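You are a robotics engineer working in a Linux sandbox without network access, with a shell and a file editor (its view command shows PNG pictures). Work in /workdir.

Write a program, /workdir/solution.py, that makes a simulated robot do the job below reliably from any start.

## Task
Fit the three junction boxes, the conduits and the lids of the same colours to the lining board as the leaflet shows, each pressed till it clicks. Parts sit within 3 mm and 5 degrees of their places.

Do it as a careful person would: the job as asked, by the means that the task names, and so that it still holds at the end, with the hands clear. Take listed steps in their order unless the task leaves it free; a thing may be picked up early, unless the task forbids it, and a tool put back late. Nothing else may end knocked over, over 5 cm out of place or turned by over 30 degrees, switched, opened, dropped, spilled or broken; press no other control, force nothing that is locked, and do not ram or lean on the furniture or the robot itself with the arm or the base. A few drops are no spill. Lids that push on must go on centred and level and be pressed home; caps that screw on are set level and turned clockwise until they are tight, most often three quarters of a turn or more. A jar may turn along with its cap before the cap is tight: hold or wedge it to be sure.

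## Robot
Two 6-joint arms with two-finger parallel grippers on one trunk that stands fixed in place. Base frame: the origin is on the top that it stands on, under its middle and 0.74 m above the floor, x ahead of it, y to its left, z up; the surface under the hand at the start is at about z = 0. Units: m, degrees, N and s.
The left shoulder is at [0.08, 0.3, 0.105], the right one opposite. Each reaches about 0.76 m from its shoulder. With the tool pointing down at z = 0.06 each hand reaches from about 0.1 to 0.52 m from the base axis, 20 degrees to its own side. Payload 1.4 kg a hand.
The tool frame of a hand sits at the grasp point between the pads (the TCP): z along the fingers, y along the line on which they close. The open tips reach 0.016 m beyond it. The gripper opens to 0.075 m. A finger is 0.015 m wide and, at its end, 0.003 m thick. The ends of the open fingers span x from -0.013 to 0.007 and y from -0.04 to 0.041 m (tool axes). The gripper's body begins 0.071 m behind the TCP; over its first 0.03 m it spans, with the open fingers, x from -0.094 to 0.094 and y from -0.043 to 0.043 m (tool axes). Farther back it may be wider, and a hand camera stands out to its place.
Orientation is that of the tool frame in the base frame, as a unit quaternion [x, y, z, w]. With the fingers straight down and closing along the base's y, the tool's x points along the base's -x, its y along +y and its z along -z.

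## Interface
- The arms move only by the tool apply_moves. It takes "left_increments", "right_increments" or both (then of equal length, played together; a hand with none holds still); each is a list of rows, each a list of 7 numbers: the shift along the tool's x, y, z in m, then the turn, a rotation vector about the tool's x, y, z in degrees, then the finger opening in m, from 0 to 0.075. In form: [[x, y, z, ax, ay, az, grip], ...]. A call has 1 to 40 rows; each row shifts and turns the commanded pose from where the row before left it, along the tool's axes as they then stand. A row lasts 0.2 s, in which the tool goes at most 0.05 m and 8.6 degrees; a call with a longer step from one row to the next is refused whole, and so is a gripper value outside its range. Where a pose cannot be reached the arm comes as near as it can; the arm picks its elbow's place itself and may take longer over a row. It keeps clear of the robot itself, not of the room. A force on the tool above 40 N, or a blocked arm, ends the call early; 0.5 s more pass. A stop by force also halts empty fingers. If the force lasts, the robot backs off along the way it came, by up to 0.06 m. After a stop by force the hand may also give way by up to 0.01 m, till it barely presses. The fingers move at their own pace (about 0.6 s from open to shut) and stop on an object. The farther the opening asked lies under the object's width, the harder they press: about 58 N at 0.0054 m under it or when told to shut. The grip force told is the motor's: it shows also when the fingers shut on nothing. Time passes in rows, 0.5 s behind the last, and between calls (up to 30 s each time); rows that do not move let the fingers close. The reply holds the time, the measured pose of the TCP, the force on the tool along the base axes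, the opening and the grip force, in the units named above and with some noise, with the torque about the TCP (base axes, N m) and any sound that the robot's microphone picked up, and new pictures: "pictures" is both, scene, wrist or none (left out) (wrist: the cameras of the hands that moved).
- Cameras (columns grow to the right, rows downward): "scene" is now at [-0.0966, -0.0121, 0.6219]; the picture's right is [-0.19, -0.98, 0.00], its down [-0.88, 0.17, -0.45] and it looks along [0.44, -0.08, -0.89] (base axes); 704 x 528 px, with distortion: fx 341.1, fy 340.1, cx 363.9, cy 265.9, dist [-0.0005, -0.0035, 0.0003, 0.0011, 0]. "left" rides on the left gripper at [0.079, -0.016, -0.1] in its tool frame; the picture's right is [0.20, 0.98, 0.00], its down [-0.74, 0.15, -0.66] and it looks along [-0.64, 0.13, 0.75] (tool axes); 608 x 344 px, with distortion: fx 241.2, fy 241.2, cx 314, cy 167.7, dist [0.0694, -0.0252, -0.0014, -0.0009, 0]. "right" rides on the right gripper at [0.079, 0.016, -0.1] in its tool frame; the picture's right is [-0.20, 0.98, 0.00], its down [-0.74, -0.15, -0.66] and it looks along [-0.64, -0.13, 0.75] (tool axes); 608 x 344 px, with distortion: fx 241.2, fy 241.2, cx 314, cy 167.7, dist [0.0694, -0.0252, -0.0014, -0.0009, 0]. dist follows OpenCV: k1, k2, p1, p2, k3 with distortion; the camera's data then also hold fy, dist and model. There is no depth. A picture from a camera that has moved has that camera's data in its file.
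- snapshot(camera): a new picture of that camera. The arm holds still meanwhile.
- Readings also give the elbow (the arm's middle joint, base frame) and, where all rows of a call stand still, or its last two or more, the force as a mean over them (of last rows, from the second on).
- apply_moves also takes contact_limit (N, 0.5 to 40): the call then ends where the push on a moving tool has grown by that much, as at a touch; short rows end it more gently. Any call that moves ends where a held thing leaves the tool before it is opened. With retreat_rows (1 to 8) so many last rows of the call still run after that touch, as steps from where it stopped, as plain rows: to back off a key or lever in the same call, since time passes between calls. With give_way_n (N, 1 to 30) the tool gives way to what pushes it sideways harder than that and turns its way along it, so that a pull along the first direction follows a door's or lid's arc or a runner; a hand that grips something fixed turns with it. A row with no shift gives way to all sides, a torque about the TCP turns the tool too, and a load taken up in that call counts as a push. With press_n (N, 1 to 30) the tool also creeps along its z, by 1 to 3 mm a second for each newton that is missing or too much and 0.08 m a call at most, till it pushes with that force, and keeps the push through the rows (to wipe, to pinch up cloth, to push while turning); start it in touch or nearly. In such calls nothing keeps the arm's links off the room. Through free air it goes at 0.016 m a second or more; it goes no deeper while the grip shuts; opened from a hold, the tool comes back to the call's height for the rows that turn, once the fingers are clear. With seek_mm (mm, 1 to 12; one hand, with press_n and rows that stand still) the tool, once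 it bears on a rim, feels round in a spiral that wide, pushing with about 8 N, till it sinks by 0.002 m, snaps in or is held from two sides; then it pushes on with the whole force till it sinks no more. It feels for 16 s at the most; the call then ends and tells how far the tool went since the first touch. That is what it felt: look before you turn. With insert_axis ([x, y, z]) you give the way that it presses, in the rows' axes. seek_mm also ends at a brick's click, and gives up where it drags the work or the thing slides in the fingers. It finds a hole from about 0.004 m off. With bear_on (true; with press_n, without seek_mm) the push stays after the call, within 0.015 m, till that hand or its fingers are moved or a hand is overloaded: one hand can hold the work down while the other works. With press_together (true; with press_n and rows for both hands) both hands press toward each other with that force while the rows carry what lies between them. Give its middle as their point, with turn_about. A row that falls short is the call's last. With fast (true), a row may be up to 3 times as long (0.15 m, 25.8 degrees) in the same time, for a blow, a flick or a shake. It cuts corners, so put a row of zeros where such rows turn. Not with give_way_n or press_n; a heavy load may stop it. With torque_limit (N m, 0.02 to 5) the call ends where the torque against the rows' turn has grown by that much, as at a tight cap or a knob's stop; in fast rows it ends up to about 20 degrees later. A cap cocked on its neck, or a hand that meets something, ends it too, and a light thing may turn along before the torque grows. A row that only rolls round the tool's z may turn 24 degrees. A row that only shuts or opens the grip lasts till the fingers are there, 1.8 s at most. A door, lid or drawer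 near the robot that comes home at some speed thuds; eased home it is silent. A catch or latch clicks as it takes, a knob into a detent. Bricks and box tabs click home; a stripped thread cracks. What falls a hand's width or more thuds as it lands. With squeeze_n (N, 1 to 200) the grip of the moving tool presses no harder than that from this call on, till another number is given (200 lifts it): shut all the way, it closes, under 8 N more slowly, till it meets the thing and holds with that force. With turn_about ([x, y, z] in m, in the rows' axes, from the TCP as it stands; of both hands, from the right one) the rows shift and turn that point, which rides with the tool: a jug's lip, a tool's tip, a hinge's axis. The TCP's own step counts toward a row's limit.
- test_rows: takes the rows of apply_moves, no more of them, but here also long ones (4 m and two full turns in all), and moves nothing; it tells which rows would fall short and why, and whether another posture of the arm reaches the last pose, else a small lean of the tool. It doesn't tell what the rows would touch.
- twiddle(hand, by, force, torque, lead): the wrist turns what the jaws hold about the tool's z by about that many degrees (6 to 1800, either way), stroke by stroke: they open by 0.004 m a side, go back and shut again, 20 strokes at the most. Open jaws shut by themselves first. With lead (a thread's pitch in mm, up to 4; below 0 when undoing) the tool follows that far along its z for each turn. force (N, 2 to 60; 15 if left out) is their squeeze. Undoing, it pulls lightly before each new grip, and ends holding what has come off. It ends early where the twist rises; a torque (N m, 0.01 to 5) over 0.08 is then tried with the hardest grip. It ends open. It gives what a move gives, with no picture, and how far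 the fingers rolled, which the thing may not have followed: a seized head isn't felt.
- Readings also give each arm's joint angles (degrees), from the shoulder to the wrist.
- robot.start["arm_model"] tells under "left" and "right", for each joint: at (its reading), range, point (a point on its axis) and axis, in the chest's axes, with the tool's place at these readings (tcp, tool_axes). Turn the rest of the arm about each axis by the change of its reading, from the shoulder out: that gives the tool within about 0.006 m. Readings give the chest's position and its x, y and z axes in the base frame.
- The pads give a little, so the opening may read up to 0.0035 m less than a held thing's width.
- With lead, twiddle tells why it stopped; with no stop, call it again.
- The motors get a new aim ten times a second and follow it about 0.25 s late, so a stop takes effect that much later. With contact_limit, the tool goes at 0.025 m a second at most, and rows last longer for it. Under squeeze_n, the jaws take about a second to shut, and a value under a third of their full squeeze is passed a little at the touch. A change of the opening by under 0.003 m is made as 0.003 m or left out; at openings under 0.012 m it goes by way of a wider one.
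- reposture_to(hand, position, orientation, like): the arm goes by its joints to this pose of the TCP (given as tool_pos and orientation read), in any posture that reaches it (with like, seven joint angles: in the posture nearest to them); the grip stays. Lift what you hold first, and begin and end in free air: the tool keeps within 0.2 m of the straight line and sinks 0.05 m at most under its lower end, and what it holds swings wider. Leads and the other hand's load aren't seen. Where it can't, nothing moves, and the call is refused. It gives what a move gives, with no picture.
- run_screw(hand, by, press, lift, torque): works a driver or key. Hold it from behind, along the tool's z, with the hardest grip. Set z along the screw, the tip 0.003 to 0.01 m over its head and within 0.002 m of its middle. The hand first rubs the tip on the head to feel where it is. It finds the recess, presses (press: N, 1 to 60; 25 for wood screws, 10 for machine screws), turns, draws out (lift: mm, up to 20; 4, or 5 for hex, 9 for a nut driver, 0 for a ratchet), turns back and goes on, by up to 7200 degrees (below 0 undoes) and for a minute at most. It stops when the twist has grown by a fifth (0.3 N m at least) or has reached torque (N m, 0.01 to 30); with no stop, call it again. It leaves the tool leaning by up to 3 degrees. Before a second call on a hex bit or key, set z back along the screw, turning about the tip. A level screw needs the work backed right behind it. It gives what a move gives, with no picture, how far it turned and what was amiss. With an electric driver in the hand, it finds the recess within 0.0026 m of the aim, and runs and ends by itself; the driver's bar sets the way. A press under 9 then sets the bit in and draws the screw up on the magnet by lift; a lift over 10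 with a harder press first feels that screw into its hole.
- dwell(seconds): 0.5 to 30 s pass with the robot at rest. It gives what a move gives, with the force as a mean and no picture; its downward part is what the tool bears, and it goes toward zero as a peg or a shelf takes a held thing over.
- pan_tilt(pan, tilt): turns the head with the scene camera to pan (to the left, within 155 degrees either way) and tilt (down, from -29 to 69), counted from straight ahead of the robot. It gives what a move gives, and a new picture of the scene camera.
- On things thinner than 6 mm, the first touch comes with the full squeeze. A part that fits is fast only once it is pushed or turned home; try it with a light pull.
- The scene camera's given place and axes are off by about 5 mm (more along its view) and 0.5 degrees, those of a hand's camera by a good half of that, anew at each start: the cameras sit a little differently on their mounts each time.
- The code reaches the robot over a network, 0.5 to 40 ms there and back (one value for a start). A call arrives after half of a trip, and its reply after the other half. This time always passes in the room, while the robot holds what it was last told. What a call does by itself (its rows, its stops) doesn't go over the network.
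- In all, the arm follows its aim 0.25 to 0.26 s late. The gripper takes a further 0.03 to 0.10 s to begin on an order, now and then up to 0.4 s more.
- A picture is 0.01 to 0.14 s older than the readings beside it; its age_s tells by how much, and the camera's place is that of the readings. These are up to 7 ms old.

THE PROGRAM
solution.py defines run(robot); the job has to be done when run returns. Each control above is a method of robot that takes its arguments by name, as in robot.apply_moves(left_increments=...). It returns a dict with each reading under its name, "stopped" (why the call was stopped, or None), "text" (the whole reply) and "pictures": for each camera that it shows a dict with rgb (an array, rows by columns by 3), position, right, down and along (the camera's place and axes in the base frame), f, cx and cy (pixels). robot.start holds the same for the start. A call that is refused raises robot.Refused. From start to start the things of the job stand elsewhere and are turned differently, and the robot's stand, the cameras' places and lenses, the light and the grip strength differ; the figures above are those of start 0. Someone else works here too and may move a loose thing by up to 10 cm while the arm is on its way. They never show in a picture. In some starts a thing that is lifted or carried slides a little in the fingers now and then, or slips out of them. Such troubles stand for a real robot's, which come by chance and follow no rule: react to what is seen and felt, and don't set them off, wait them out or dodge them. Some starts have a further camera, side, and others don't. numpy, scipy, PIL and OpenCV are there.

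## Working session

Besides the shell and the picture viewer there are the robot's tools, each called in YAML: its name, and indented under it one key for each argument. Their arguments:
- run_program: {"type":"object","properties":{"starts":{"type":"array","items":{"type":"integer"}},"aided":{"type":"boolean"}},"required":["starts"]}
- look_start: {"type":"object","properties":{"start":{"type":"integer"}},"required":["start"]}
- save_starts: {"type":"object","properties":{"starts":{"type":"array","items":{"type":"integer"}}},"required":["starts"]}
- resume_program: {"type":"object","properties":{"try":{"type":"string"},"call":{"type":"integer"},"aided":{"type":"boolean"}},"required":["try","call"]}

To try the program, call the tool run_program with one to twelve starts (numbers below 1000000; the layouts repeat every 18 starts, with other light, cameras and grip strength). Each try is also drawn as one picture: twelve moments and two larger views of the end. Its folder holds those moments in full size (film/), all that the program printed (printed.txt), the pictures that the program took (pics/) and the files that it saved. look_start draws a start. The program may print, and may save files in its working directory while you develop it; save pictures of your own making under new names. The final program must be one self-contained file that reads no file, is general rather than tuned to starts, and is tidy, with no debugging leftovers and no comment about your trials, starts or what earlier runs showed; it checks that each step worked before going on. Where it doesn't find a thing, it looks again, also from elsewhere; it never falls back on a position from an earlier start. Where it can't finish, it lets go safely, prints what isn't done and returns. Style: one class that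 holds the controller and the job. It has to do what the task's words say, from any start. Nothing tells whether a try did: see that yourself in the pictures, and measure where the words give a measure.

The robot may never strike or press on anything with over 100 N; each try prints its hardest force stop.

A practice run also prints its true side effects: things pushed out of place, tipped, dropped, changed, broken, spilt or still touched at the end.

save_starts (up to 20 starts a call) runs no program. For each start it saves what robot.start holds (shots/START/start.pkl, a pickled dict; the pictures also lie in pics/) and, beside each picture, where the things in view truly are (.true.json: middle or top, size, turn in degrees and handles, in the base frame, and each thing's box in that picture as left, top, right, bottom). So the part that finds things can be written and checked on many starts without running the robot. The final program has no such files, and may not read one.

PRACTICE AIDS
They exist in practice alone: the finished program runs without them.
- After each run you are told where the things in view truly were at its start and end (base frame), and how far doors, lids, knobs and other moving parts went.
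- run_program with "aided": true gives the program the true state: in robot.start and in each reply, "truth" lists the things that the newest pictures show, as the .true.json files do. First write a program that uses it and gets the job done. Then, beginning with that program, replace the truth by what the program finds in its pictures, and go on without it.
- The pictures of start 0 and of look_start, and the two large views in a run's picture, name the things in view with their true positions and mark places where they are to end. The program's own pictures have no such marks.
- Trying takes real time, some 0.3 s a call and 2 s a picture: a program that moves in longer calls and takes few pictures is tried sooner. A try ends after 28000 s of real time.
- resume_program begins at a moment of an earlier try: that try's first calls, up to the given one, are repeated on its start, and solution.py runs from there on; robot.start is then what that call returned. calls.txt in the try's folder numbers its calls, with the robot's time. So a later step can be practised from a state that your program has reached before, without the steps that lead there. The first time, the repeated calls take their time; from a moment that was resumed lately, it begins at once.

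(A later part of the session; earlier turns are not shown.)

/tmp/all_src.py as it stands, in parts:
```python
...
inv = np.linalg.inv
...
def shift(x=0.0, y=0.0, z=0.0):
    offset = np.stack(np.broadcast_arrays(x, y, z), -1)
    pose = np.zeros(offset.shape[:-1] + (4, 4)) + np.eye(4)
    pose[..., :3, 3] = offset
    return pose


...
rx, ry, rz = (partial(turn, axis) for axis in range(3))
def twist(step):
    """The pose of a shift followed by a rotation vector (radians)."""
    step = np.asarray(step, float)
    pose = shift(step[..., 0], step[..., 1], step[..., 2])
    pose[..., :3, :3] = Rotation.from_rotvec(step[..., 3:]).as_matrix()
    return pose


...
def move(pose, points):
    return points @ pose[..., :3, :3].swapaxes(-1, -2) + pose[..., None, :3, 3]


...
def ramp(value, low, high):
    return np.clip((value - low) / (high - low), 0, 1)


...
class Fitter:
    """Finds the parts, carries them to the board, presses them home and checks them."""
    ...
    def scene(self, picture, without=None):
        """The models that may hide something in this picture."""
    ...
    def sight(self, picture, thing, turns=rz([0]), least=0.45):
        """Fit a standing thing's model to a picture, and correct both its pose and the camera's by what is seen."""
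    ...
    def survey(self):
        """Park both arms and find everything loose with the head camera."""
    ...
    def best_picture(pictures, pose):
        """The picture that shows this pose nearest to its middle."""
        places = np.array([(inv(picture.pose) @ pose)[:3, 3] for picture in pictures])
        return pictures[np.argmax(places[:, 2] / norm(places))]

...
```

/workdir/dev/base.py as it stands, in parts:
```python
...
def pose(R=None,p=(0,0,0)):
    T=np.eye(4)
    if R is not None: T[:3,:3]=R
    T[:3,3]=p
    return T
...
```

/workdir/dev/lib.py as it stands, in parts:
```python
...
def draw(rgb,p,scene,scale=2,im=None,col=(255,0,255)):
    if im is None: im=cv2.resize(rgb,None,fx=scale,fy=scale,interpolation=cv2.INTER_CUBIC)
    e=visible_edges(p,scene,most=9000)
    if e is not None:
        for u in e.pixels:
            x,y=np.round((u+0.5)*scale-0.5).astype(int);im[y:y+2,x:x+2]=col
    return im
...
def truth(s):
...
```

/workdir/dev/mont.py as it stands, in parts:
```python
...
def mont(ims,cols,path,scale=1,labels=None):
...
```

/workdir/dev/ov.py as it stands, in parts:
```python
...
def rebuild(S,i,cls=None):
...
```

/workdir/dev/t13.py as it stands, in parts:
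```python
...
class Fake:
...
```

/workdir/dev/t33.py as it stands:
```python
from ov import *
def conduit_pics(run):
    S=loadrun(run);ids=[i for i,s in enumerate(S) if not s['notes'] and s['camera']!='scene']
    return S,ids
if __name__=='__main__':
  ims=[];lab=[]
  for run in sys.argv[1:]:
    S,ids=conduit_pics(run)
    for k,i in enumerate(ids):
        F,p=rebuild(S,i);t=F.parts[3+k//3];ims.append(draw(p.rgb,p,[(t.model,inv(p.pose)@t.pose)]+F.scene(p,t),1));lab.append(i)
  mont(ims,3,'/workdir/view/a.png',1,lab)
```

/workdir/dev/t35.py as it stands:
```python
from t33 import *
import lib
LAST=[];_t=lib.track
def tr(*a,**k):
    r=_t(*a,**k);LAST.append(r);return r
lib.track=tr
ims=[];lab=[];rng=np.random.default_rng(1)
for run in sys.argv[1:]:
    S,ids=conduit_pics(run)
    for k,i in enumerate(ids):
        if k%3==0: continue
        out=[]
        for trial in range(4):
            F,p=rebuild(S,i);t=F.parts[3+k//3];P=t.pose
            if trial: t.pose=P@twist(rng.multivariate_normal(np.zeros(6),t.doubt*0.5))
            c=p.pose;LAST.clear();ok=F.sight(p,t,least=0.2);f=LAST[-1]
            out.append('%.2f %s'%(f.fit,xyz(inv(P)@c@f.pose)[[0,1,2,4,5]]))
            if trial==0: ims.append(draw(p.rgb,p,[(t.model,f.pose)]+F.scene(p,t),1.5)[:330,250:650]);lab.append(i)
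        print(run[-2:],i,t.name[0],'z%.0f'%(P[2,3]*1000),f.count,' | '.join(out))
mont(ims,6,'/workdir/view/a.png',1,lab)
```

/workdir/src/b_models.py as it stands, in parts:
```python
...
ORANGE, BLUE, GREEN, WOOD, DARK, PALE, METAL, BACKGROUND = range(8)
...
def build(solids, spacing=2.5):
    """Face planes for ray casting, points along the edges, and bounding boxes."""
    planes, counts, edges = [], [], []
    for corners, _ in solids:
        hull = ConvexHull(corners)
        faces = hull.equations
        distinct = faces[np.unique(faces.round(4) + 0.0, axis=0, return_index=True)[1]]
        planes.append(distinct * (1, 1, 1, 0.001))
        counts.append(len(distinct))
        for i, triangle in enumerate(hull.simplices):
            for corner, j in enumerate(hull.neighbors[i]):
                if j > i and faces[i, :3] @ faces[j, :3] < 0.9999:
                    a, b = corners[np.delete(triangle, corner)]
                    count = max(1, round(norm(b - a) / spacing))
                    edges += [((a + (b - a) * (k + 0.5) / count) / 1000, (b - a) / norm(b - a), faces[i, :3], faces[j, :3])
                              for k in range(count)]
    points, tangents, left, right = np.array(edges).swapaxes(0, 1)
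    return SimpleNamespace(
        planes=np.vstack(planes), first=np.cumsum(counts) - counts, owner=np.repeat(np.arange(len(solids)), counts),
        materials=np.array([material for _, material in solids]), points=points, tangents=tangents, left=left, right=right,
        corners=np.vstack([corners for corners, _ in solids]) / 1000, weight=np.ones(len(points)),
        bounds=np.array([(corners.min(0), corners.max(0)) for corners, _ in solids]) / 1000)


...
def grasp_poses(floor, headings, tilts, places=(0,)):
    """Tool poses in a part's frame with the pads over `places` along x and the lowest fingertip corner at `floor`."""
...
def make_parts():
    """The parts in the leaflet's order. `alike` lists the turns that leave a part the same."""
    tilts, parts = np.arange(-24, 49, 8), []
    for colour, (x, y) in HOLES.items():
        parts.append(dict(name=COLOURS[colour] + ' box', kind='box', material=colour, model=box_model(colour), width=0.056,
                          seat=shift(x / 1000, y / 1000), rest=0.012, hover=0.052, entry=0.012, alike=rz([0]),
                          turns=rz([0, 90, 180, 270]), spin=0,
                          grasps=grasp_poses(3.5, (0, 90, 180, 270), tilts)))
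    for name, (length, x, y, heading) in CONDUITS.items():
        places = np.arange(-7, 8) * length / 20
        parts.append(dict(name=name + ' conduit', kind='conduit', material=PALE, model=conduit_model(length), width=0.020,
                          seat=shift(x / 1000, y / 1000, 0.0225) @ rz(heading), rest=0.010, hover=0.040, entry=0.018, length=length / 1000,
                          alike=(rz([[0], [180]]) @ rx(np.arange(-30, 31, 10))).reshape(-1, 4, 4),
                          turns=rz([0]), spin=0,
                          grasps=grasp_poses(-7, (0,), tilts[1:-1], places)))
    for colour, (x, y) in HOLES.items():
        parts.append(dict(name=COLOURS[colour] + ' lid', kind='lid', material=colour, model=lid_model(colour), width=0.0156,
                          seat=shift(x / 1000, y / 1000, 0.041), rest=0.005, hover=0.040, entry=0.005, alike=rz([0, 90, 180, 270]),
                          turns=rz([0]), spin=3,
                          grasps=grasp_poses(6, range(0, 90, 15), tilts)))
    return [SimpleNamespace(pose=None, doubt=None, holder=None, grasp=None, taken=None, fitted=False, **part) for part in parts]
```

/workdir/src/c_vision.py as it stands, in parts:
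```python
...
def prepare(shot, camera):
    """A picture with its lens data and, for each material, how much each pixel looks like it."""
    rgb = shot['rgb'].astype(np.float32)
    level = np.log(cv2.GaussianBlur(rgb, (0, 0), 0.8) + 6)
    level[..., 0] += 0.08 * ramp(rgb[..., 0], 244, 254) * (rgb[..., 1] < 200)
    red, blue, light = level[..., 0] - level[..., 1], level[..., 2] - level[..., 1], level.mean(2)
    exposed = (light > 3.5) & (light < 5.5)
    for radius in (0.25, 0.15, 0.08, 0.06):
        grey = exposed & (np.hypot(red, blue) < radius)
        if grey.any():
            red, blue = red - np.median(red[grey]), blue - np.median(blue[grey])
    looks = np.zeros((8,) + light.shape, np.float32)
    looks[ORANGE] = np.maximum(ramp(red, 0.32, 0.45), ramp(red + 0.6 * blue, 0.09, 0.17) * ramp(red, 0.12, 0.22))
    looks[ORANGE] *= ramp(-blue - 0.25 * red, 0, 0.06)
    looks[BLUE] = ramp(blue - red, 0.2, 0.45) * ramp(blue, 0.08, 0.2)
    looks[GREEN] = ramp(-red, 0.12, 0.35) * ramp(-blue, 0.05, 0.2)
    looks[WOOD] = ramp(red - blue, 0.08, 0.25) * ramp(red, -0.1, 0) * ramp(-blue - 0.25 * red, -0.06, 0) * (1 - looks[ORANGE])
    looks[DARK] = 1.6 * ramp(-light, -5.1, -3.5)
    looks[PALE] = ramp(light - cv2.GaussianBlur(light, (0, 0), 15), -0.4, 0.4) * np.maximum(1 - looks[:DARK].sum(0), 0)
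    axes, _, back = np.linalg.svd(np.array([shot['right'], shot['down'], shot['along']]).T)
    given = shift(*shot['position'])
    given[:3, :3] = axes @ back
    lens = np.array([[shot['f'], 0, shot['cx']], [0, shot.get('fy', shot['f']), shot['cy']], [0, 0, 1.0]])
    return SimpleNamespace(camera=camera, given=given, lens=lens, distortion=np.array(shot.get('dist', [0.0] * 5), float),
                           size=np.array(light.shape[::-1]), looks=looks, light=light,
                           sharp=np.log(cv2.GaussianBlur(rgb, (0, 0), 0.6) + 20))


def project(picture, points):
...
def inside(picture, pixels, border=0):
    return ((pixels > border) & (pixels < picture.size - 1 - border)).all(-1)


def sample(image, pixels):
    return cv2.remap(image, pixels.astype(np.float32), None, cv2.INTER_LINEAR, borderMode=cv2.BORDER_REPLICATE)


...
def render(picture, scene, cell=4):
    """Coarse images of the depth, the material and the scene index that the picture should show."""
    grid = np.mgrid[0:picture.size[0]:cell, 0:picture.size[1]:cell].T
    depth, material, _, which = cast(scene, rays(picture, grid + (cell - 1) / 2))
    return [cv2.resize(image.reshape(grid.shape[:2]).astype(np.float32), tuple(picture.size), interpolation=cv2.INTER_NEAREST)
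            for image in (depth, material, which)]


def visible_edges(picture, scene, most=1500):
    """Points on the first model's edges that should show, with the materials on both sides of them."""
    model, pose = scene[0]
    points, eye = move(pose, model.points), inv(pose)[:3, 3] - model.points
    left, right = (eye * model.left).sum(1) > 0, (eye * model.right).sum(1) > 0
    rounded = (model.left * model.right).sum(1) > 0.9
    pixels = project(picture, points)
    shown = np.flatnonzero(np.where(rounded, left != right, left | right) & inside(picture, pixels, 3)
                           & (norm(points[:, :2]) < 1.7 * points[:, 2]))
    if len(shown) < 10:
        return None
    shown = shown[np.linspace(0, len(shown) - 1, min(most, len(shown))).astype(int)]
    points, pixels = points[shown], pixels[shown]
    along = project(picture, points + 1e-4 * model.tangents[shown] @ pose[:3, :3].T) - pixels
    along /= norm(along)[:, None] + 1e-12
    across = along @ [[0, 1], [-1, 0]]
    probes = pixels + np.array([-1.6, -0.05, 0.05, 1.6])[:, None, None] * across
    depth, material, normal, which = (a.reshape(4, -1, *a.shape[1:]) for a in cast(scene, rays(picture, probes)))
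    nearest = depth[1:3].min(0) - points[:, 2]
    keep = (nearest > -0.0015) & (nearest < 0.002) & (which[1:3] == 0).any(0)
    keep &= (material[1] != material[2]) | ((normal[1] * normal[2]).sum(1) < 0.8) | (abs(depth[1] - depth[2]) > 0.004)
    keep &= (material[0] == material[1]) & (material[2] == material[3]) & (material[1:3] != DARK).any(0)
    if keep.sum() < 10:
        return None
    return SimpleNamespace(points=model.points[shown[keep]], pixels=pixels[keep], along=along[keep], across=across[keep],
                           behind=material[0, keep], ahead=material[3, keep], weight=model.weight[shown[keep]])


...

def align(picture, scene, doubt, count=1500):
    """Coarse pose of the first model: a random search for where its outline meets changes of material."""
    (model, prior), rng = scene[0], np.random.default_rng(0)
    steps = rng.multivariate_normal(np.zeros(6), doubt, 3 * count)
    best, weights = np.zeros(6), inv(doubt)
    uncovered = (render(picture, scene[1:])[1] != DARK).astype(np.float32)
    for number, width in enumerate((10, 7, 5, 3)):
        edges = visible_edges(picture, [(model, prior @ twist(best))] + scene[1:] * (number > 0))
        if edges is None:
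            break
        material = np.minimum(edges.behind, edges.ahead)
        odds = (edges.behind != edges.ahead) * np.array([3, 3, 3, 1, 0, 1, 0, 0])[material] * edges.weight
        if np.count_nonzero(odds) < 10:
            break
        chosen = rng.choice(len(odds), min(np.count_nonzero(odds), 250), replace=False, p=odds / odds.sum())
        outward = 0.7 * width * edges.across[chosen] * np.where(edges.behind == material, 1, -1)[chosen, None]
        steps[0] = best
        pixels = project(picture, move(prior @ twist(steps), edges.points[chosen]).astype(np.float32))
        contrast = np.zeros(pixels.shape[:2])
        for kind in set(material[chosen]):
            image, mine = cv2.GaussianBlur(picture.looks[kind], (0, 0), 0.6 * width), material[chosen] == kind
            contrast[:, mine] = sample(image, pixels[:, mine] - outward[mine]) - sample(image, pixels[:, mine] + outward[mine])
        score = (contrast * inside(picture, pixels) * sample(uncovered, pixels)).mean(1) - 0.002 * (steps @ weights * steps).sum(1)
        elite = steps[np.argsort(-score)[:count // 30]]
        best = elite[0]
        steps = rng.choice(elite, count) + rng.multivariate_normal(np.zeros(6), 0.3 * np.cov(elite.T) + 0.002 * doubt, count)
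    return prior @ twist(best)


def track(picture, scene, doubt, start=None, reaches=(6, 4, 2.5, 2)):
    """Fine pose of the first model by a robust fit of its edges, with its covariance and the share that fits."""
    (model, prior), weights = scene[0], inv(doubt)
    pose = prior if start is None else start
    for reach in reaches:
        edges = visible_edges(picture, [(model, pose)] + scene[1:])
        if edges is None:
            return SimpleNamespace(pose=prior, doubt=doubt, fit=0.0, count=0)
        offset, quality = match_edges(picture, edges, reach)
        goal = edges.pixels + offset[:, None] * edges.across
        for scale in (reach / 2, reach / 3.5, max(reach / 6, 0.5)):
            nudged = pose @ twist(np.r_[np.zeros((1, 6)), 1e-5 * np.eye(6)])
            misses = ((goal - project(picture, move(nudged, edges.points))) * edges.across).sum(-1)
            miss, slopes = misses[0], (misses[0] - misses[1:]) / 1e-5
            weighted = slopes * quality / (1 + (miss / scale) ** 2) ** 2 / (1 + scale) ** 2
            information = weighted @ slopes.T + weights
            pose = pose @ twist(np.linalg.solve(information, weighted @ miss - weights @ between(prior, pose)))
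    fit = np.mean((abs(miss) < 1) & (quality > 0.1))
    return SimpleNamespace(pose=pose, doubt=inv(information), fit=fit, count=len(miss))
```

View /workdir/view/a.png

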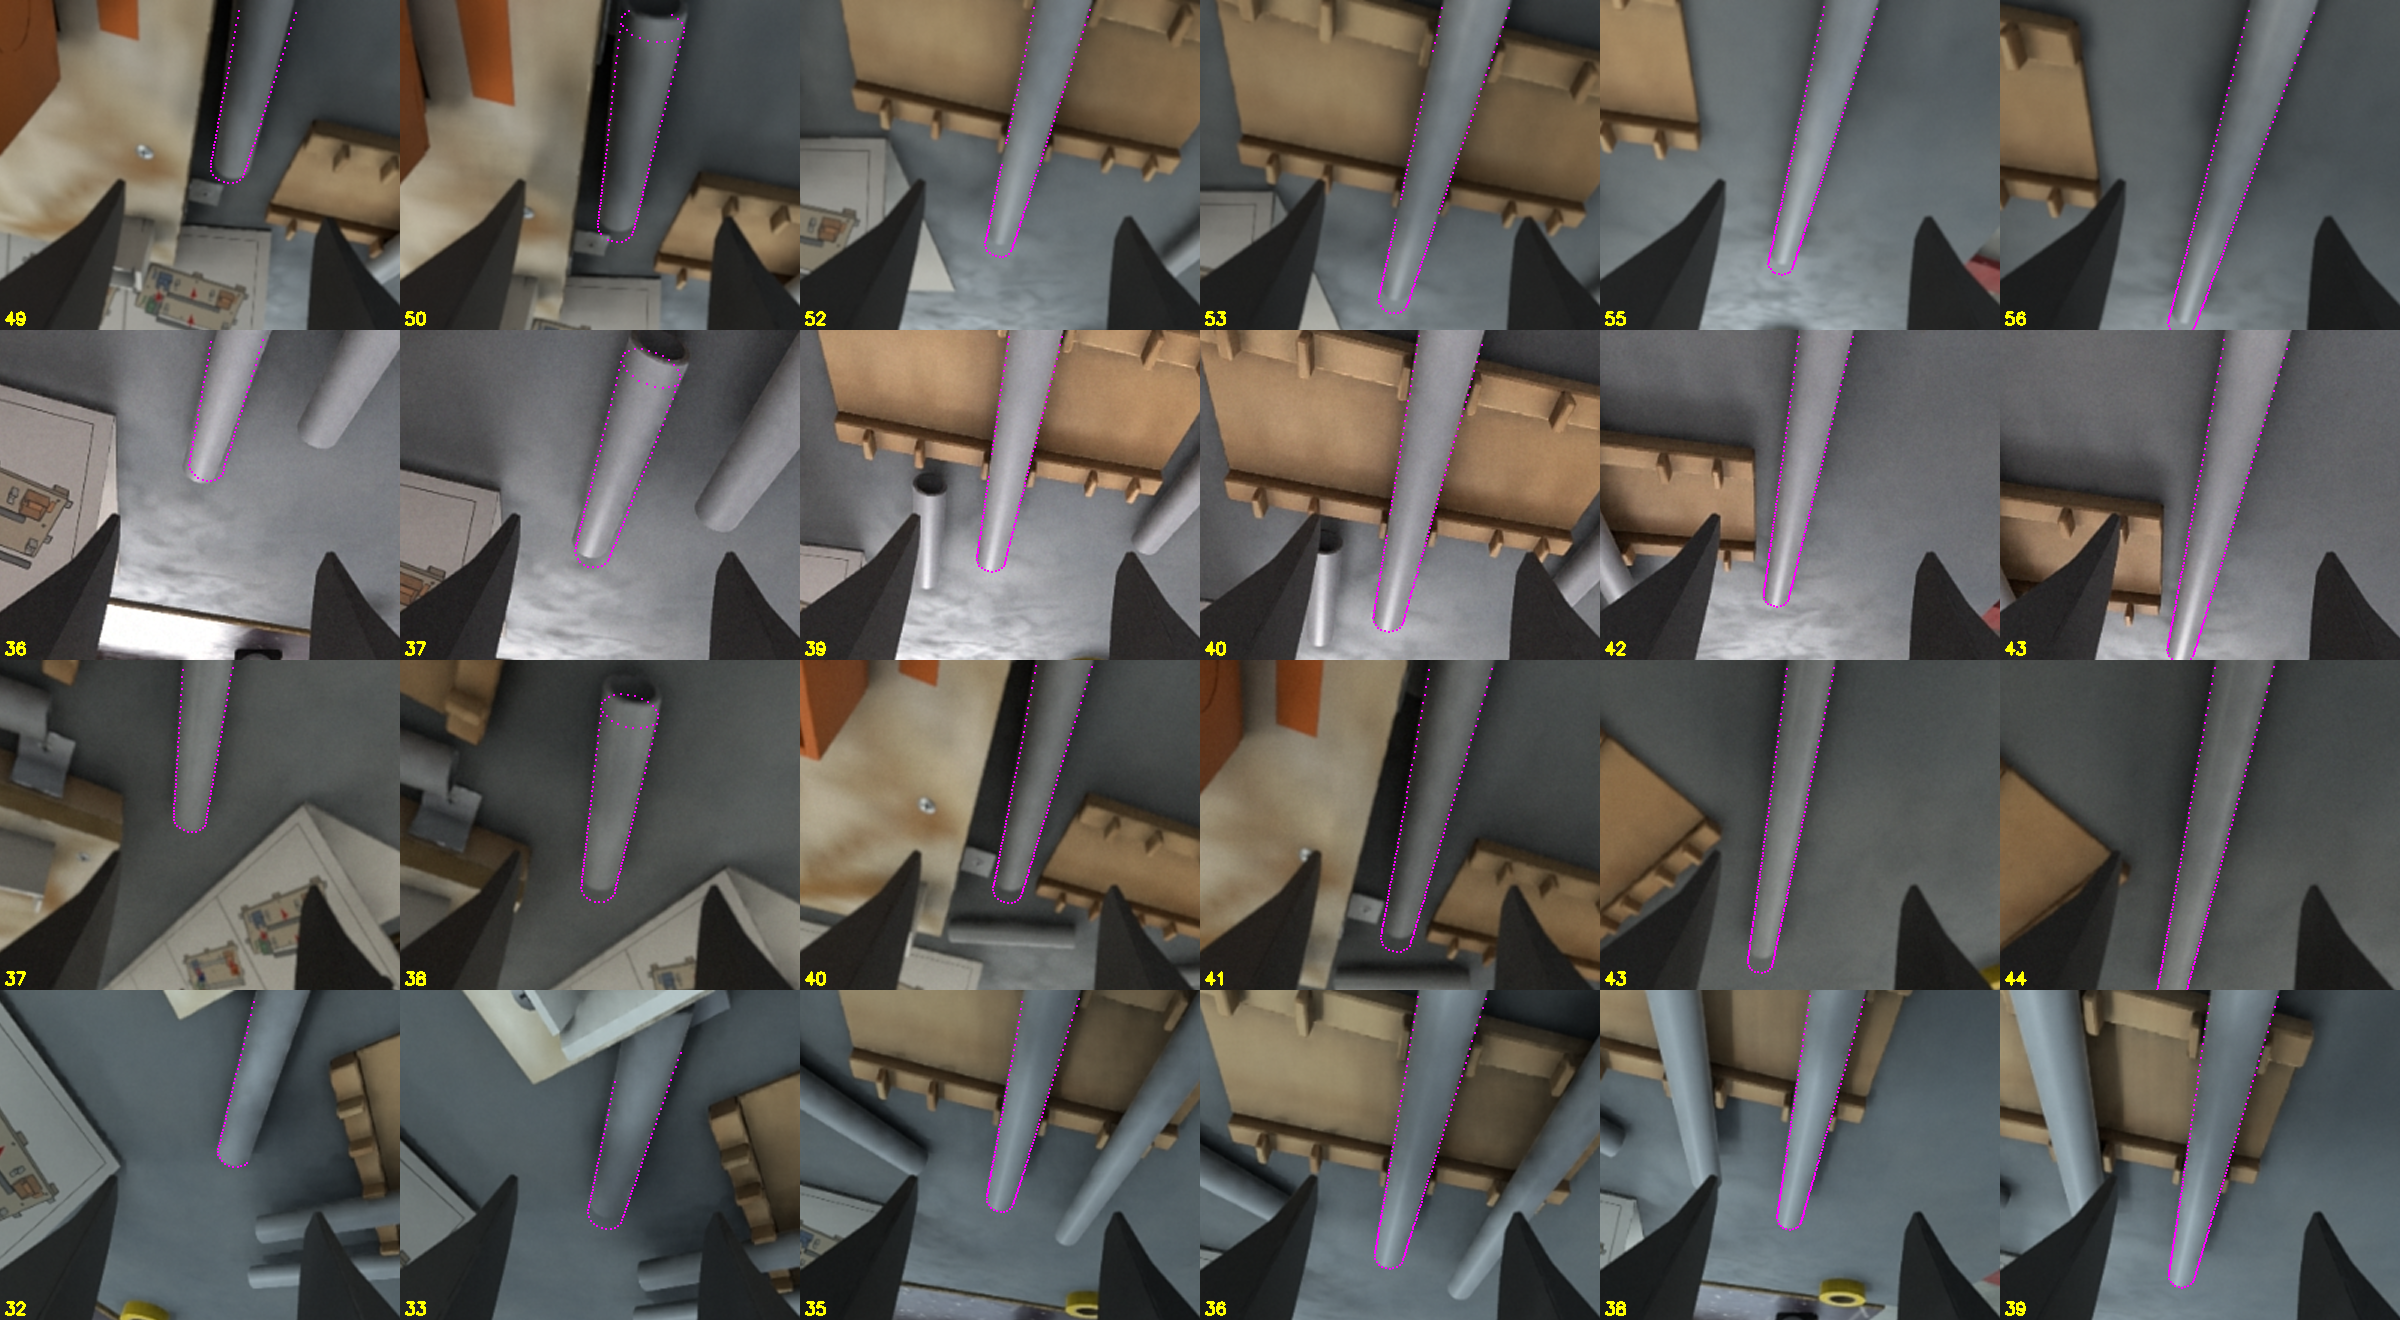

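```bash
cd /workdir && python3 - <<'E'
p='src/c_vision.py';s=open(p).read()
s=s.replace("""    looks[PALE] = ramp(light - cv2.GaussianBlur(light, (0, 0), 15), -0.4, 0.4) * np.maximum(1 - looks[:DARK].sum(0), 0)
""","")
s=s.replace(", weight=model.weight[shown[keep]])",")")
a=s.index("def align(");b=s.index("def track(")
s=s[:a]+'''def contrast(picture, material, pixels, outward, width):
    """How well each pixel lies on the outline of a material; pale things show only as a step in brightness."""
    image, width = (picture.light, width / 3) if material == PALE else (picture.looks[material], width)
    image, reach = cv2.GaussianBlur(image, (0, 0), 0.6 * width), 0.7 * width * outward
    step = sample(image, pixels - reach) - sample(image, pixels + reach)
    return np.maximum(step, -0.5 * step) / (abs(step) + 0.12) if material == PALE else step


def align(picture, scene, doubt, count=1500):
    """Coarse pose of the first model: a random search for where its outline meets changes of material."""
    (model, prior), rng = scene[0], np.random.default_rng(0)
    steps = rng.multivariate_normal(np.zeros(6), doubt, 3 * count)
    best, weights = np.zeros(6), inv(doubt)
    uncovered = (render(picture, scene[1:])[1] != DARK).astype(np.float32)
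    for number, width in enumerate((10, 7, 5, 3)):
        edges = visible_edges(picture, [(model, prior @ twist(best))] + scene[1:] * (number > 0))
        if edges is None:
            break
        material = np.where(edges.ahead_is_own, edges.ahead, edges.behind) if model.materials[0] == PALE else np.minimum(edges.behind, edges.ahead)
        odds = ((edges.behind != edges.ahead) | (material == PALE)) * np.array([3, 3, 3, 1, 0, 1, 0, 0])[material]
        if np.count_nonzero(odds) < 10:
            break
        chosen = rng.choice(len(odds), min(np.count_nonzero(odds), 250), replace=False, p=odds / odds.sum())
        outward = edges.across[chosen] * np.where(edges.behind == material, 1, -1)[chosen, None]
        steps[0] = best
        pixels = project(picture, move(prior @ twist(steps), edges.points[chosen]).astype(np.float32))
        support = np.zeros(pixels.shape[:2])
        for kind in set(material[chosen]):
            mine = material[chosen] == kind
            support[:, mine] = contrast(picture, kind, pixels[:, mine], outward[mine], width)
        score = (support * inside(picture, pixels) * sample(uncovered, pixels)).mean(1) - 0.002 * (steps @ weights * steps).sum(1)
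        elite = steps[np.argsort(-score)[:count // 30]]
        best = elite[0]
        steps = rng.choice(elite, count) + rng.multivariate_normal(np.zeros(6), 0.3 * np.cov(elite.T) + 0.002 * doubt, count)
    return prior @ twist(best)


'''.replace("np.where(edges.ahead_is_own, edges.ahead, edges.behind) if model.materials[0] == PALE else ","")+s[b:]
open(p,'w').write(s)
p='src/b_models.py';s=open(p).read()
s=s.replace(" weight=np.ones(len(points)),","")
open(p,'w').write(s)
E
cd dev; OMP_NUM_THREADS=1 python3 t35.py 014_start21 014_start31 014_start34 014_start19 | cut -c1-170
```

```text
21 49 s z10 80 0.41 [-3.  -0.6 -0.6  0.   1.4] | 0.71 [-2.1 -0.9 -0.2  0.3  4.1] | 0.37 [-1.3 -0.6 -0.8  0.2  1. ] | 0.40 [-4.9 -0.1 -0.5 -0.  -0.5]
21 50 s z10 103 0.53 [-7.4 -2.3 -0.5 -0.   4.3] | 0.77 [-8.2 -2.2  1.4 -0.1  4.1] | 0.47 [-6.9 -1.9 -0.7 -0.7  2. ] | 0.66 [-7.7 -2.2  0.8 -0.4  4.6]
21 52 m z22 136 0.79 [-0.1  3.2  1.1  0.4 -0.3] | 0.73 [ 0.5  3.4 -0.3 -2.7 -0.8] | 0.77 [-0.7  3.1  1.4 -1.2 -0.5] | 0.79 [1.4 3.1 1.6 2.  0. ]
21 53 m z22 135 0.81 [-0.1  2.   0.6  0.5 -0.4] | 0.78 [ 4.5  2.1 -0.1 -0.7 -0.6] | 0.85 [-5.8  2.   0.8  0.9 -0.3] | 0.93 [-11.5   2.    1.1   1.9  -0.1]
21 55 l z10 163 0.80 [ 0.6 -4.4  0.  -0.1 -2. ] | 0.79 [ 2.2 -4.5 -0.1  0.2 -2.1] | 0.82 [ 5.1 -4.7 -0.5 -0.2 -2. ] | 0.78 [-2.8 -4.3  0.2  0.1 -2. ]
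21 56 l z10 171 0.75 [ 0.1 -3.9  0.5 -0.1 -2. ] | 0.75 [-0.7 -3.8  0.7 -0.  -2. ] | 0.74 [-6.3 -3.7  0.1 -0.2 -2. ] | 0.77 [ 7.6 -4.2  0.2  0.1 -2.1]
31 36 s z10 41 0.55 [ 2.3 -5.5  0.3 -0.  -2. ] | 0.41 [-2.  -6.2  0.1 -0.   3.3] | 0.54 [-1.1 -5.4 -0.1 -0.  -1.9] | 0.34 [-12.8  -6.1   1.4  -0.5   2.7]
31 37 s z10 109 0.86 [ 3.1 -4.9  0.1  0.1 -5.1] | 0.85 [ 2.9 -5.   0.4  0.3 -5.2] | 0.84 [ 3.  -4.9  0.2  0.2 -5.1] | 0.87 [ 3.2 -4.9  0.2 -0.3 -5.1]
31 39 m z22 118 0.81 [-1.1 -2.8  1.   0.3  0.3] | 0.80 [-2.7 -2.8  1.2 -0.2  0.3] | 0.81 [-5.1 -2.8  1.1 -1.1  0.2] | 0.77 [-11.9  -2.9   2.   -0.    0.2]
31 40 m z22 141 0.91 [-0.7 -2.9  1.1  0.4  0.2] | 0.92 [ 0.6 -3.   1.8  1.1  0.3] | 0.93 [-1.2 -2.9  1.2  0.2  0.2] | 0.93 [-1.2 -3.   1.8  0.6  0.2]
31 42 l z10 159 0.87 [-2.   2.4  0.2  0.1 -0.3] | 0.87 [-3.1  2.4  0.2  0.  -0.3] | 0.86 [-5.3  2.3 -0.5 -0.1 -0.3] | 0.84 [-2.   2.4  0.4 -0.9 -0.1]
31 43 l z10 175 0.90 [-1.3  3.   0.   0.  -0.4] | 0.88 [10.4  2.9 -0.2 -0.3 -0.4] | 0.91 [-3.7  2.9 -0.6 -0.1 -0.4] | 0.91 [-2.6  3.  -0.  -0.2 -0.4]
34 37 s z10 81 1.00 [ 6.3  4.2 -0.8 -0.1  2.4] | 1.00 [ 5.9  4.2 -1.  -0.2  2.3] | 1.00 [ 5.3  4.1 -1.5 -0.2  2.3] | 1.00 [ 6.3  4.2 -0.7 -0.3  2.3]
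34 38 s z10 117 0.80 [ 2.2  4.8 -0.9  0.   2.4] | 0.78 [ 1.6  4.7 -1.3  0.1  2.4] | 0.79 [ 2.4  4.8 -0.6 -0.1  2.4] | 0.79 [ 2.1  4.8 -1.   0.3  2.3]
34 40 m z10 123 0.84 [ 0.1  1.1  1.2 -0.   0.5] | 0.82 [ 3.9  1.   0.9 -0.3  0.6] | 0.86 [-9.9  1.4 -1.  -0.   0.4] | 0.83 [ 0.3  1.   1.7 -0.5  0.4]
34 41 m z10 125 0.83 [0.  0.5 1.7 0.  0.4] | 0.89 [-13.1   0.8   0.7   0.1   0.2] | 0.98 [-14.    0.3   1.5   0.1   0.5] | 0.90 [-11.8   0.8   0.5   0.3   0.3]
34 43 l z10 177 0.87 [-0.   2.5  0.6 -0.1 -0.9] | 0.86 [-5.2  2.6  0.6 -0.2 -0.9] | 0.85 [-4.4  2.7  1.1 -0.  -0.9] | 0.86 [-2.5  2.6  0.6 -0.2 -0.9]
34 44 l z10 183 0.89 [ 0.2  3.1  0.3 -0.1 -0.9] | 0.88 [ 1.8  3.1  0.2 -0.2 -0.8] | 0.88 [-2.   3.1 -0.  -0.4 -0.8] | 0.87 [ 0.2  3.1  0.1  0.3 -0.9]
19 32 s z10 45 0.98 [-7.2  4.  -0.9  0.2 -0.4] | 0.98 [-7.9  4.  -0.6 -0.3 -0.5] | 0.96 [-6.9  4.  -0.9  0.3 -0.2] | 0.98 [-8.1  4.  -0.1  0.5 -0.4]
19 33 s z10 94 0.81 [-0.5  3.2  1.6  0.  -0.8] | 0.82 [ 0.9  3.2  1.4 -0.2 -1. ] | 0.81 [-0.4  3.1  1.9  0.4 -0.8] | 0.77 [ 3.3  3.1  1.9 -0.  -0.7]
19 35 m z22 124 0.93 [-3.8 -2.1 -0.5  1.1  0.3] | 0.93 [-3.5 -2.1  0.   1.7  0.3] | 0.78 [ 2.5 -2.2  1.6 -2.   0.1] | 0.90 [-7.8 -2.2  0.5  2.1  0.4]
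19 36 m z22 145 0.82 [-0.  -1.8 -0.1  0.3  0.2] | 0.89 [-2.7 -1.8 -0.5  1.3  0.3] | 0.82 [-0.9 -1.9  0.2 -0.1  0.1] | 0.89 [-2.5 -1.8 -0.5  1.5  0.3]
19 38 l z22 144 0.90 [-3.6 -3.1 -0.3  1.4  0.4] | 0.90 [-5.4 -3.  -0.8  0.9  0.3] | 0.87 [-9.1 -3.2  1.3  2.8  0.5] | 0.89 [-12.9  -3.   -1.3  -0.9   0.2]
19 39 l z22 175 0.97 [-2.7 -3.9 -0.2  1.5  0.3] | 0.96 [ 1.3 -3.9  0.   2.3  0.4] | 0.96 [-3.5 -3.9 -0.1  1.4  0.3] | 0.86 [ 1.6 -3.9  0.6  0.2  0.3]
```

```bash
cd /workdir/dev && cat > t36.py <<'E'
from t33 import *
ims=[]
for run,k in (('014_start31',2),('014_start21',2),('014_start34',2),('014_start34',1),('014_start34',5),('014_start21',5)):
    S,ids=conduit_pics(run);i=ids[k];F,p=rebuild(S,i);t=F.parts[3+k//3]
    F.sight(p,t,least=0.2);T=inv(p.pose)@t.pose
    e=project(p,move(T,np.array([[-.5,0,0],[.5,0,0]])*t.length));x=int(e[e[:,1].argmax(),0])
    im=draw(p.rgb,p,[(t.model,T)]+F.scene(p,t),4)
    ims.append(im[:860,4*(x-30):4*(x+60)])
    print([(x['name'],x['size']) for x in truth(int(run[-2:])) if 'short' in x['name']])
mont(ims,6,'/workdir/view/a.png',1,range(6))
E
OMP_NUM_THREADS=1 python3 t36.py
```

```text
[('short conduit', [0.02, 0.104, 0.02])]
[('short conduit', [0.02, 0.104, 0.02])]
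[('short conduit', [0.02, 0.104, 0.02])]
[('short conduit', [0.02, 0.104, 0.02])]
[('short conduit', [0.02, 0.104, 0.02])]
[('short conduit', [0.02, 0.104, 0.02])]
```

View /workdir/view/a.png

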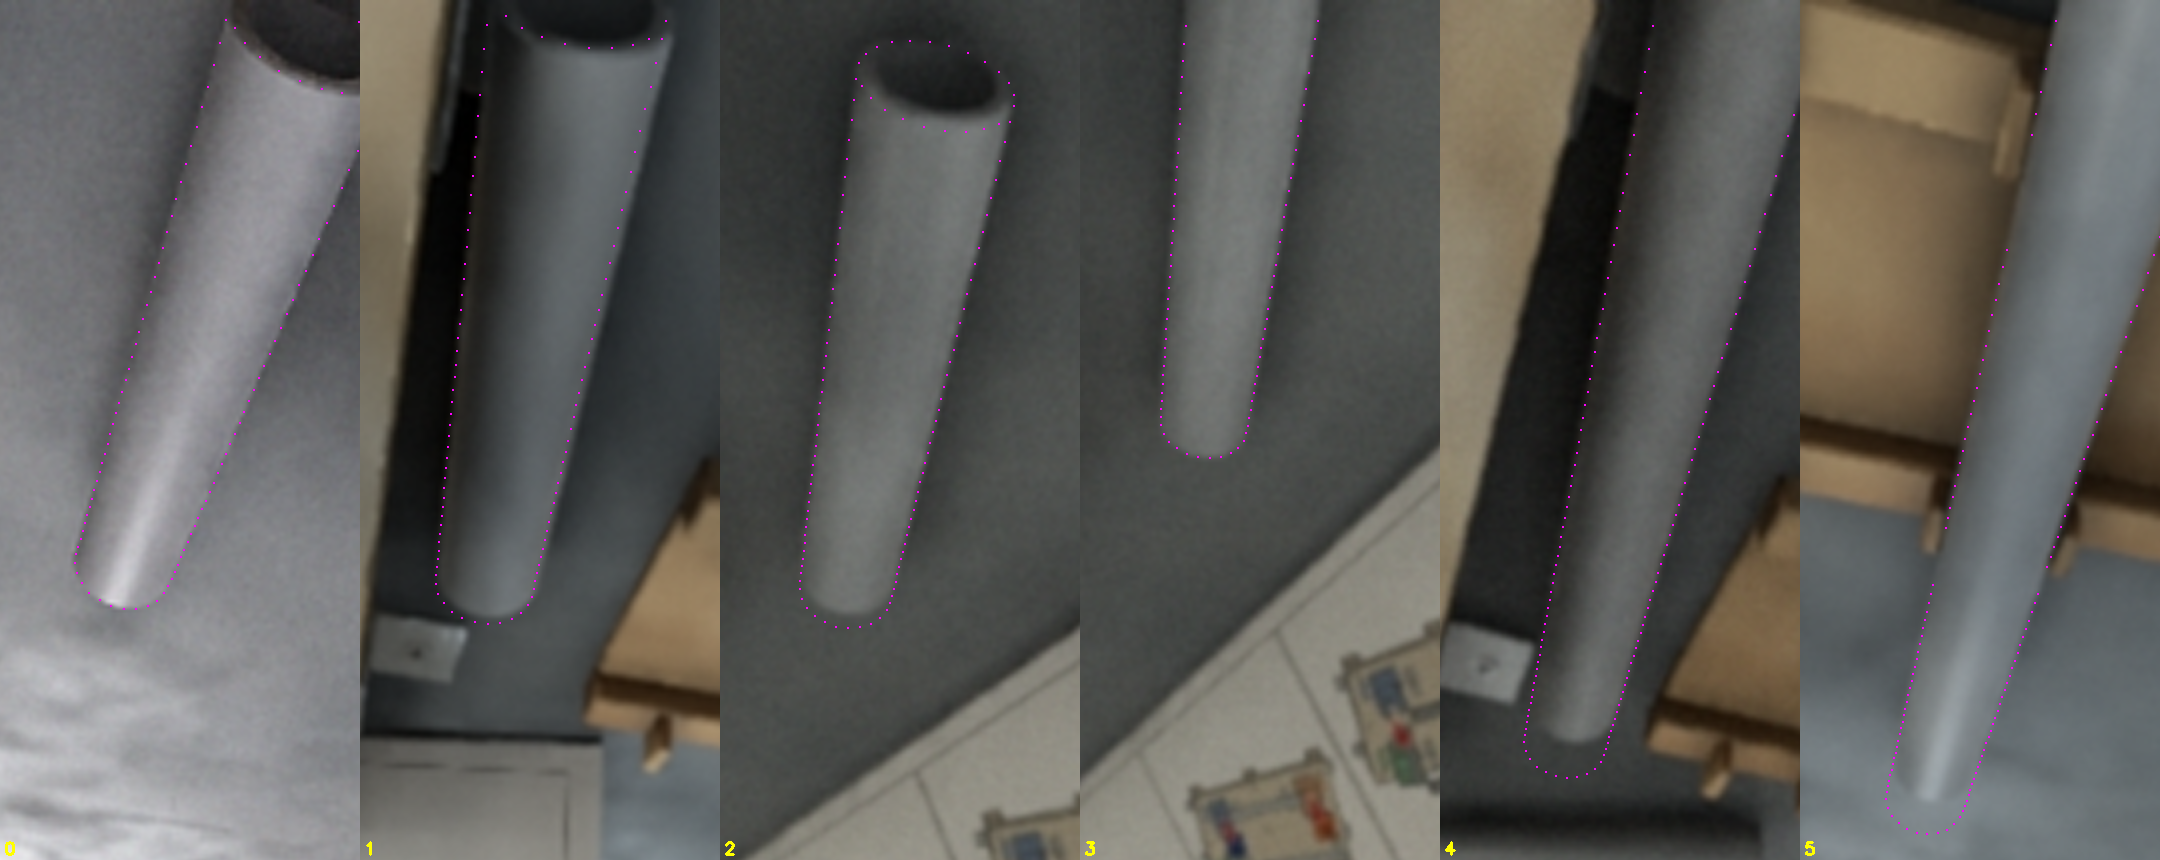

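```bash
cd /workdir && python3 - <<'E'
p='src/c_vision.py';s=open(p).read()
s=s.replace("""    fit = np.mean((abs(miss) < 1) & (quality > 0.1))
    return SimpleNamespace(pose=pose, doubt=inv(information), fit=fit, count=len(miss))""","""    fit = np.mean((abs(miss) < 1) & (quality > 0.1))
    return SimpleNamespace(pose=pose, doubt=inv(information), fit=fit, count=len(miss))""")
open(p,'w').write(s)
p='src/b_models.py';s=open(p).read()
s=s.replace("""                          turns=rz([0]), spin=0,
                          grasps=grasp_poses(-7""","""                          turns=shift(0.004 * np.array([0, 1, -1, 2, -2, 3, -3, 4, -4, 5, -5])), spin=0,
                          grasps=grasp_poses(-7""")
open(p,'w').write(s)
E
cd dev; sed -i 's/ok=F.sight(p,t,least=0.2);f=LAST\[-1\]/ok=F.sight(p,t,t.turns,least=0.2);f=max(LAST,key=lambda f:f.fit)/; s/for trial in range(4)/for trial in range(3)/; s/if k%3==0: continue/if k%3!=2 and k!=1: continue/' t35.py; time OMP_NUM_THREADS=1 python3 t35.py 014_start21 014_start31 014_start34 014_start19 | cut -c1-170
```

```text
21 49 s z10 79 0.58 [-7.8 -0.2 -0.7  0.   2.5] | 0.90 [-9.8 -1.4  0.7  0.3  4.4] | 0.62 [-8.2 -0.3 -0.5  0.2  2.8]
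21 50 s z10 91 0.85 [-13.   -2.2   1.8  -0.    3.8] | 0.84 [-11.   -1.8   0.4  -0.1   3.6] | 0.85 [-12.   -2.    1.1  -0.1   3.7]
21 53 m z22 131 0.94 [-15.7   2.1   0.8   0.4  -0.4] | 0.66 [-20.9   2.2   0.4  -4.4  -1.5] | 0.91 [-20.6   2.1   1.1  -1.1  -0.5]
21 56 l z10 163 0.83 [17.5 -4.5  0.4 -0.2 -2. ] | 0.84 [13.1 -4.5 -0.1 -0.8 -1.9] | 0.83 [18.  -4.5  0.7 -0.4 -2. ]
31 36 s z10 73 0.57 [ 3.9 -5.6  0.   0.  -2. ] | 0.59 [ 4.9 -6.   0.4  0.3 -0.8] | 0.47 [ 2.9 -5.8 -0.4 -0.4  0.1]
31 37 s z10 109 0.86 [ 3.1 -4.9  0.1  0.1 -5.1] | 0.85 [ 2.9 -4.9  0.4  0.2 -5.1] | 0.86 [ 2.9 -4.9  0.4  0.3 -5.1]
31 40 m z22 137 0.93 [ 1.4 -2.9  0.9  0.9  0.2] | 0.94 [ 3.8 -2.8  0.6  1.5  0.3] | 0.95 [ 1.6 -2.7 -0.5  0.2  0.1]
31 43 l z10 173 0.91 [-4.1  2.9 -0.4 -0.2 -0.4] | 0.92 [-0.4  3.   0.1  0.2 -0.4] | 0.91 [-2.2  3.  -0.  -0.  -0.4]
34 37 s z10 81 1.00 [ 6.3  4.2 -0.8 -0.1  2.4] | 1.00 [ 5.6  4.1 -1.3 -0.2  2.4] | 1.00 [ 7.1  4.3 -0.4  0.2  2.3]
34 38 s z10 108 0.90 [ 6.4  4.9 -1.4 -0.1  2.4] | 0.90 [ 6.3  4.9 -1.4 -0.2  2.5] | 0.91 [ 8.3  5.  -1.1  0.1  2.4]
34 41 m z10 123 0.98 [-13.9   0.5   1.3   0.    0.3] | 0.98 [-15.5   0.2   1.8  -0.4   0.5] | 0.97 [-13.4   0.6   1.2   0.2   0.3]
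34 44 l z10 169 1.00 [17.3  2.8 -0.  -0.3 -0.8] | 1.00 [17.3  2.8 -0.2 -0.2 -0.9] | 1.00 [16.6  2.8  0.2 -0.6 -0.8]
19 32 s z10 45 0.98 [-7.2  4.  -0.9  0.2 -0.4] | 0.98 [-7.6  4.  -0.6  0.  -0.3] | 0.98 [-8.   4.  -0.5 -0.1 -0.3]
19 33 s z10 78 0.99 [-10.9   3.3   1.8   0.   -0.8] | 0.97 [-10.9   3.3   1.9   0.   -0.9] | 0.97 [-10.6   3.3   1.9   0.1  -0.8]
19 36 m z22 141 0.90 [-9.9 -1.9  0.1 -0.2  0.1] | 0.90 [-6.5 -1.8 -0.3  0.5  0.2] | 0.90 [-8.6 -1.9  0.4  0.4  0.2]
19 39 l z22 171 0.97 [-2.7 -3.9 -0.2  1.5  0.3] | 0.96 [-3.3 -3.9  0.1  1.5  0.3] | 0.96 [-3.1 -3.8 -0.4  1.4  0.3]
real	0m19.443s
user	0m19.386s
sys	0m0.461s
```

```bash
cd /workdir/dev && cat > t37.py <<'E'
from t13 import *
def errs(F,n):
    T=truth(n);out=[]
    b=[x for x in T if 'board' in x['name']][0];db=F.board.pose[:3,3]-b['centre'];db[2]=0
    for t in F.parts[3:6]:
        if t.pose is None: out.append('MISSING');continue
        x=[x for x in T if x['name']==t.name][0];d=(t.pose[:3,3]-x['centre']-db)@t.pose[:3,:3]*1000
        out.append('%5.1f %5.1f %4.1f'%tuple(d))
    return ' | '.join(out)
_fc=Fitter.find_conduits
def fc(s,pictures,parts):
    _fc(s,pictures,parts);s.a=errs(s,s.n);s.ok=[]
    for p in parts:
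        if p.pose is not None: s.ok.append(int(s.sight(s.best_picture(pictures,p.pose),p,p.turns,0.4)))
Fitter.find_conduits=fc
for n in eval(sys.argv[1]):
    F=Fitter(Fake(n));F.n=n;F.survey();print(n,F.a,'  ->  ',errs(F,n),F.ok,flush=True)
E
(OMP_NUM_THREADS=1 python3 t37.py 'range(18,27)' > /tmp/a.txt & OMP_NUM_THREADS=1 python3 t37.py 'range(27,36)' > /tmp/b.txt; wait); cat /tmp/a.txt /tmp/b.txt
```

```text
Traceback (most recent call last):
  File "/workdir/dev/t37.py", line 17, in <module>
    F=Fitter(Fake(n));F.n=n;F.survey();print(n,F.a,'  ->  ',errs(F,n),F.ok,flush=True)
                            ~~~~~~~~^^
  File "/tmp/all_src.py", line 726, in survey
    self.find_conduits(pictures, [part for part in loose if part.kind == 'conduit'])
    ~~~~~~~~~~~~~~~~~~^^^^^^^^^^^^^^^^^^^^^^^^^^^^^^^^^^^^^^^^^^^^^^^^^^^^^^^^^^^^^^
  File "/workdir/dev/t37.py", line 12, in fc
    _fc(s,pictures,parts);s.a=errs(s,s.n);s.ok=[]
                              ~~~~^^^^^^^
  File "/workdir/dev/t37.py", line 4, in errs
    b=[x for x in T if 'board' in x['name']][0];db=F.board.pose[:3,3]-b['centre'];db[2]=0
      ~~~~~~~~~~~~~~~~~~~~~~~~~~~~~~~~~~~~~~^^^
IndexError: list index out of range
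Traceback (most recent call last):
  File "/workdir/dev/t37.py", line 17, in <module>
    F=Fitter(Fake(n));F.n=n;F.survey();print(n,F.a,'  ->  ',errs(F,n),F.ok,flush=True)
                            ~~~~~~~~^^
  File "/tmp/all_src.py", line 726, in survey
    self.find_conduits(pictures, [part for part in loose if part.kind == 'conduit'])
    ~~~~~~~~~~~~~~~~~~^^^^^^^^^^^^^^^^^^^^^^^^^^^^^^^^^^^^^^^^^^^^^^^^^^^^^^^^^^^^^^
  File "/workdir/dev/t37.py", line 12, in fc
    _fc(s,pictures,parts);s.a=errs(s,s.n);s.ok=[]
                              ~~~~^^^^^^^
  File "/workdir/dev/t37.py", line 4, in errs
    b=[x for x in T if 'board' in x['name']][0];db=F.board.pose[:3,3]-b['centre'];db[2]=0
      ~~~~~~~~~~~~~~~~~~~~~~~~~~~~~~~~~~~~~~^^^
IndexError: list index out of range
```

```bash
cd /workdir/dev && sed -i "s/    b=\[x for x in T if 'board'.*/    db=0/" t37.py && (OMP_NUM_THREADS=1 python3 t37.py 'range(18,27)' > /tmp/a.txt & OMP_NUM_THREADS=1 python3 t37.py 'range(27,36)' > /tmp/b.txt; wait); cat /tmp/a.txt /tmp/b.txt
```

```text
18  13.3  -9.8  0.0 |   4.7  11.5  0.0 |  11.8  12.7 -0.1   ->     8.4  -7.4 -0.0 |  -1.0  10.9 -0.0 |  -2.7  10.3 -0.4 [1, 1, 1]
19   8.8   2.2 -2.0 |  -1.5   4.4  0.0 |  -1.5   4.3  0.0   ->     4.4   4.9 -2.0 |  -2.8   6.3 -0.2 |  -6.2   4.8  0.2 [1, 1, 1]
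20   0.3   0.2  0.0 |   1.3  -1.3  0.0 |   0.1   0.4  0.0   ->    -2.9   1.6 -0.0 |   6.4  -1.3  0.2 |   2.9   2.2 -0.0 [1, 1, 1]
21   5.9   4.0 -2.0 |   4.4   1.6  0.0 |  -1.8   0.2  0.0   ->    13.3   1.1 -2.0 |  -1.0   0.5 -0.6 |   1.3  -0.9  0.0 [1, 1, 1]
22 -10.4  -2.4  0.0 |  -3.0  -7.0  0.3 |   6.2  -5.2  0.0   ->    -5.7  -0.4 -0.0 |  -2.9  -6.1  0.4 |   3.1  -4.9 -0.0 [1, 1, 1]
23  -1.1   3.3  0.0 |   1.7  -1.4  0.5 |   4.5  -1.9  0.0   ->     3.0  -0.1  0.0 |  -3.0  -1.6  1.1 |  -2.4  -0.6 -0.0 [1, 1, 1]
24  -1.6  -6.9  0.0 |   7.3  -1.0  0.0 |  -8.0   2.1  0.0   ->    -1.6  -6.9  0.0 |   4.7  -1.6 -0.8 |  -4.8  -2.1  0.1 [0, 1, 1]
25  -6.5  11.2  0.0 |  -3.1  13.3  0.0 |  -7.4  10.7  0.0   ->   -10.8  12.4 -0.0 |  -7.3  12.8 -0.0 | -10.0  11.0  0.1 [1, 1, 1]
26  -1.5  -0.1  0.0 |  -1.5   1.8  0.0 |   1.4   4.6  0.0   ->    -4.5  -0.2 -0.7 |  -5.0   1.9  0.0 |  -5.6   1.6 -0.2 [1, 1, 1]
27  -5.5  -0.9  0.0 |  -3.3   3.3  0.0 |   3.3  -3.6  0.0   ->    -2.0   2.2 -0.0 |  -0.6   4.1 -0.0 |   1.7  -2.6  0.0 [1, 1, 1]
28  10.1  -3.3  0.0 |  -1.6  -4.1  0.0 |   0.4  -2.9  0.0   ->    10.1  -3.3  0.0 |  -2.4   1.6  1.2 |   1.7  -3.4 -0.0 [0, 1, 1]
29  -1.9  -1.1  0.0 |  -0.9   2.3  0.0 |   1.4  -1.6  0.0   ->     4.9  -0.7  0.0 |   3.4   2.1  0.0 |  -2.3  -1.6 -0.3 [1, 1, 1]
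30  10.4   0.5  0.0 |  -7.3   1.5  0.0 |  -5.6   4.1  0.0   ->    25.9   0.7  0.1 | -13.3   0.2 -0.0 | -12.5   6.5  0.0 [1, 1, 1]
31  -2.8   5.7  0.0 |  -1.6   4.6  0.0 |   4.7  -6.5  0.0   ->    -6.1   6.2  0.0 |  -5.8   5.5  0.1 |   7.0  -4.4 -0.0 [1, 1, 1]
32  -7.6   7.8 -6.0 |  -7.8   9.5  0.0 |   6.1 -12.8  0.0   ->   -13.4   5.3 -6.0 |  -5.7   6.2  0.4 |  -0.0 -12.8 -0.0 [1, 1, 1]
33  -1.9  -6.6  0.0 |  10.7  -2.7  0.0 |  -8.5  -3.0  0.0   ->    17.9  -6.5 -0.0 |   6.3  -2.9 -0.4 |   3.7  -6.9  0.0 [1, 1, 1]
34   0.0  -1.0  0.0 |   3.9   2.0 -2.0 |  -1.5   0.1  0.0   ->    -0.6  -0.5 -0.0 |   0.5  -0.4 -2.0 |  -1.5  -3.1  0.0 [1, 1, 1]
35  -2.5  -0.5  0.0 |   4.0  -1.6  0.0 |   3.7  -3.5  0.0   ->    -0.8   0.9 -0.0 |   0.3  -0.1  0.0 |  -0.3  -0.7  0.0 [1, 1, 1]
```

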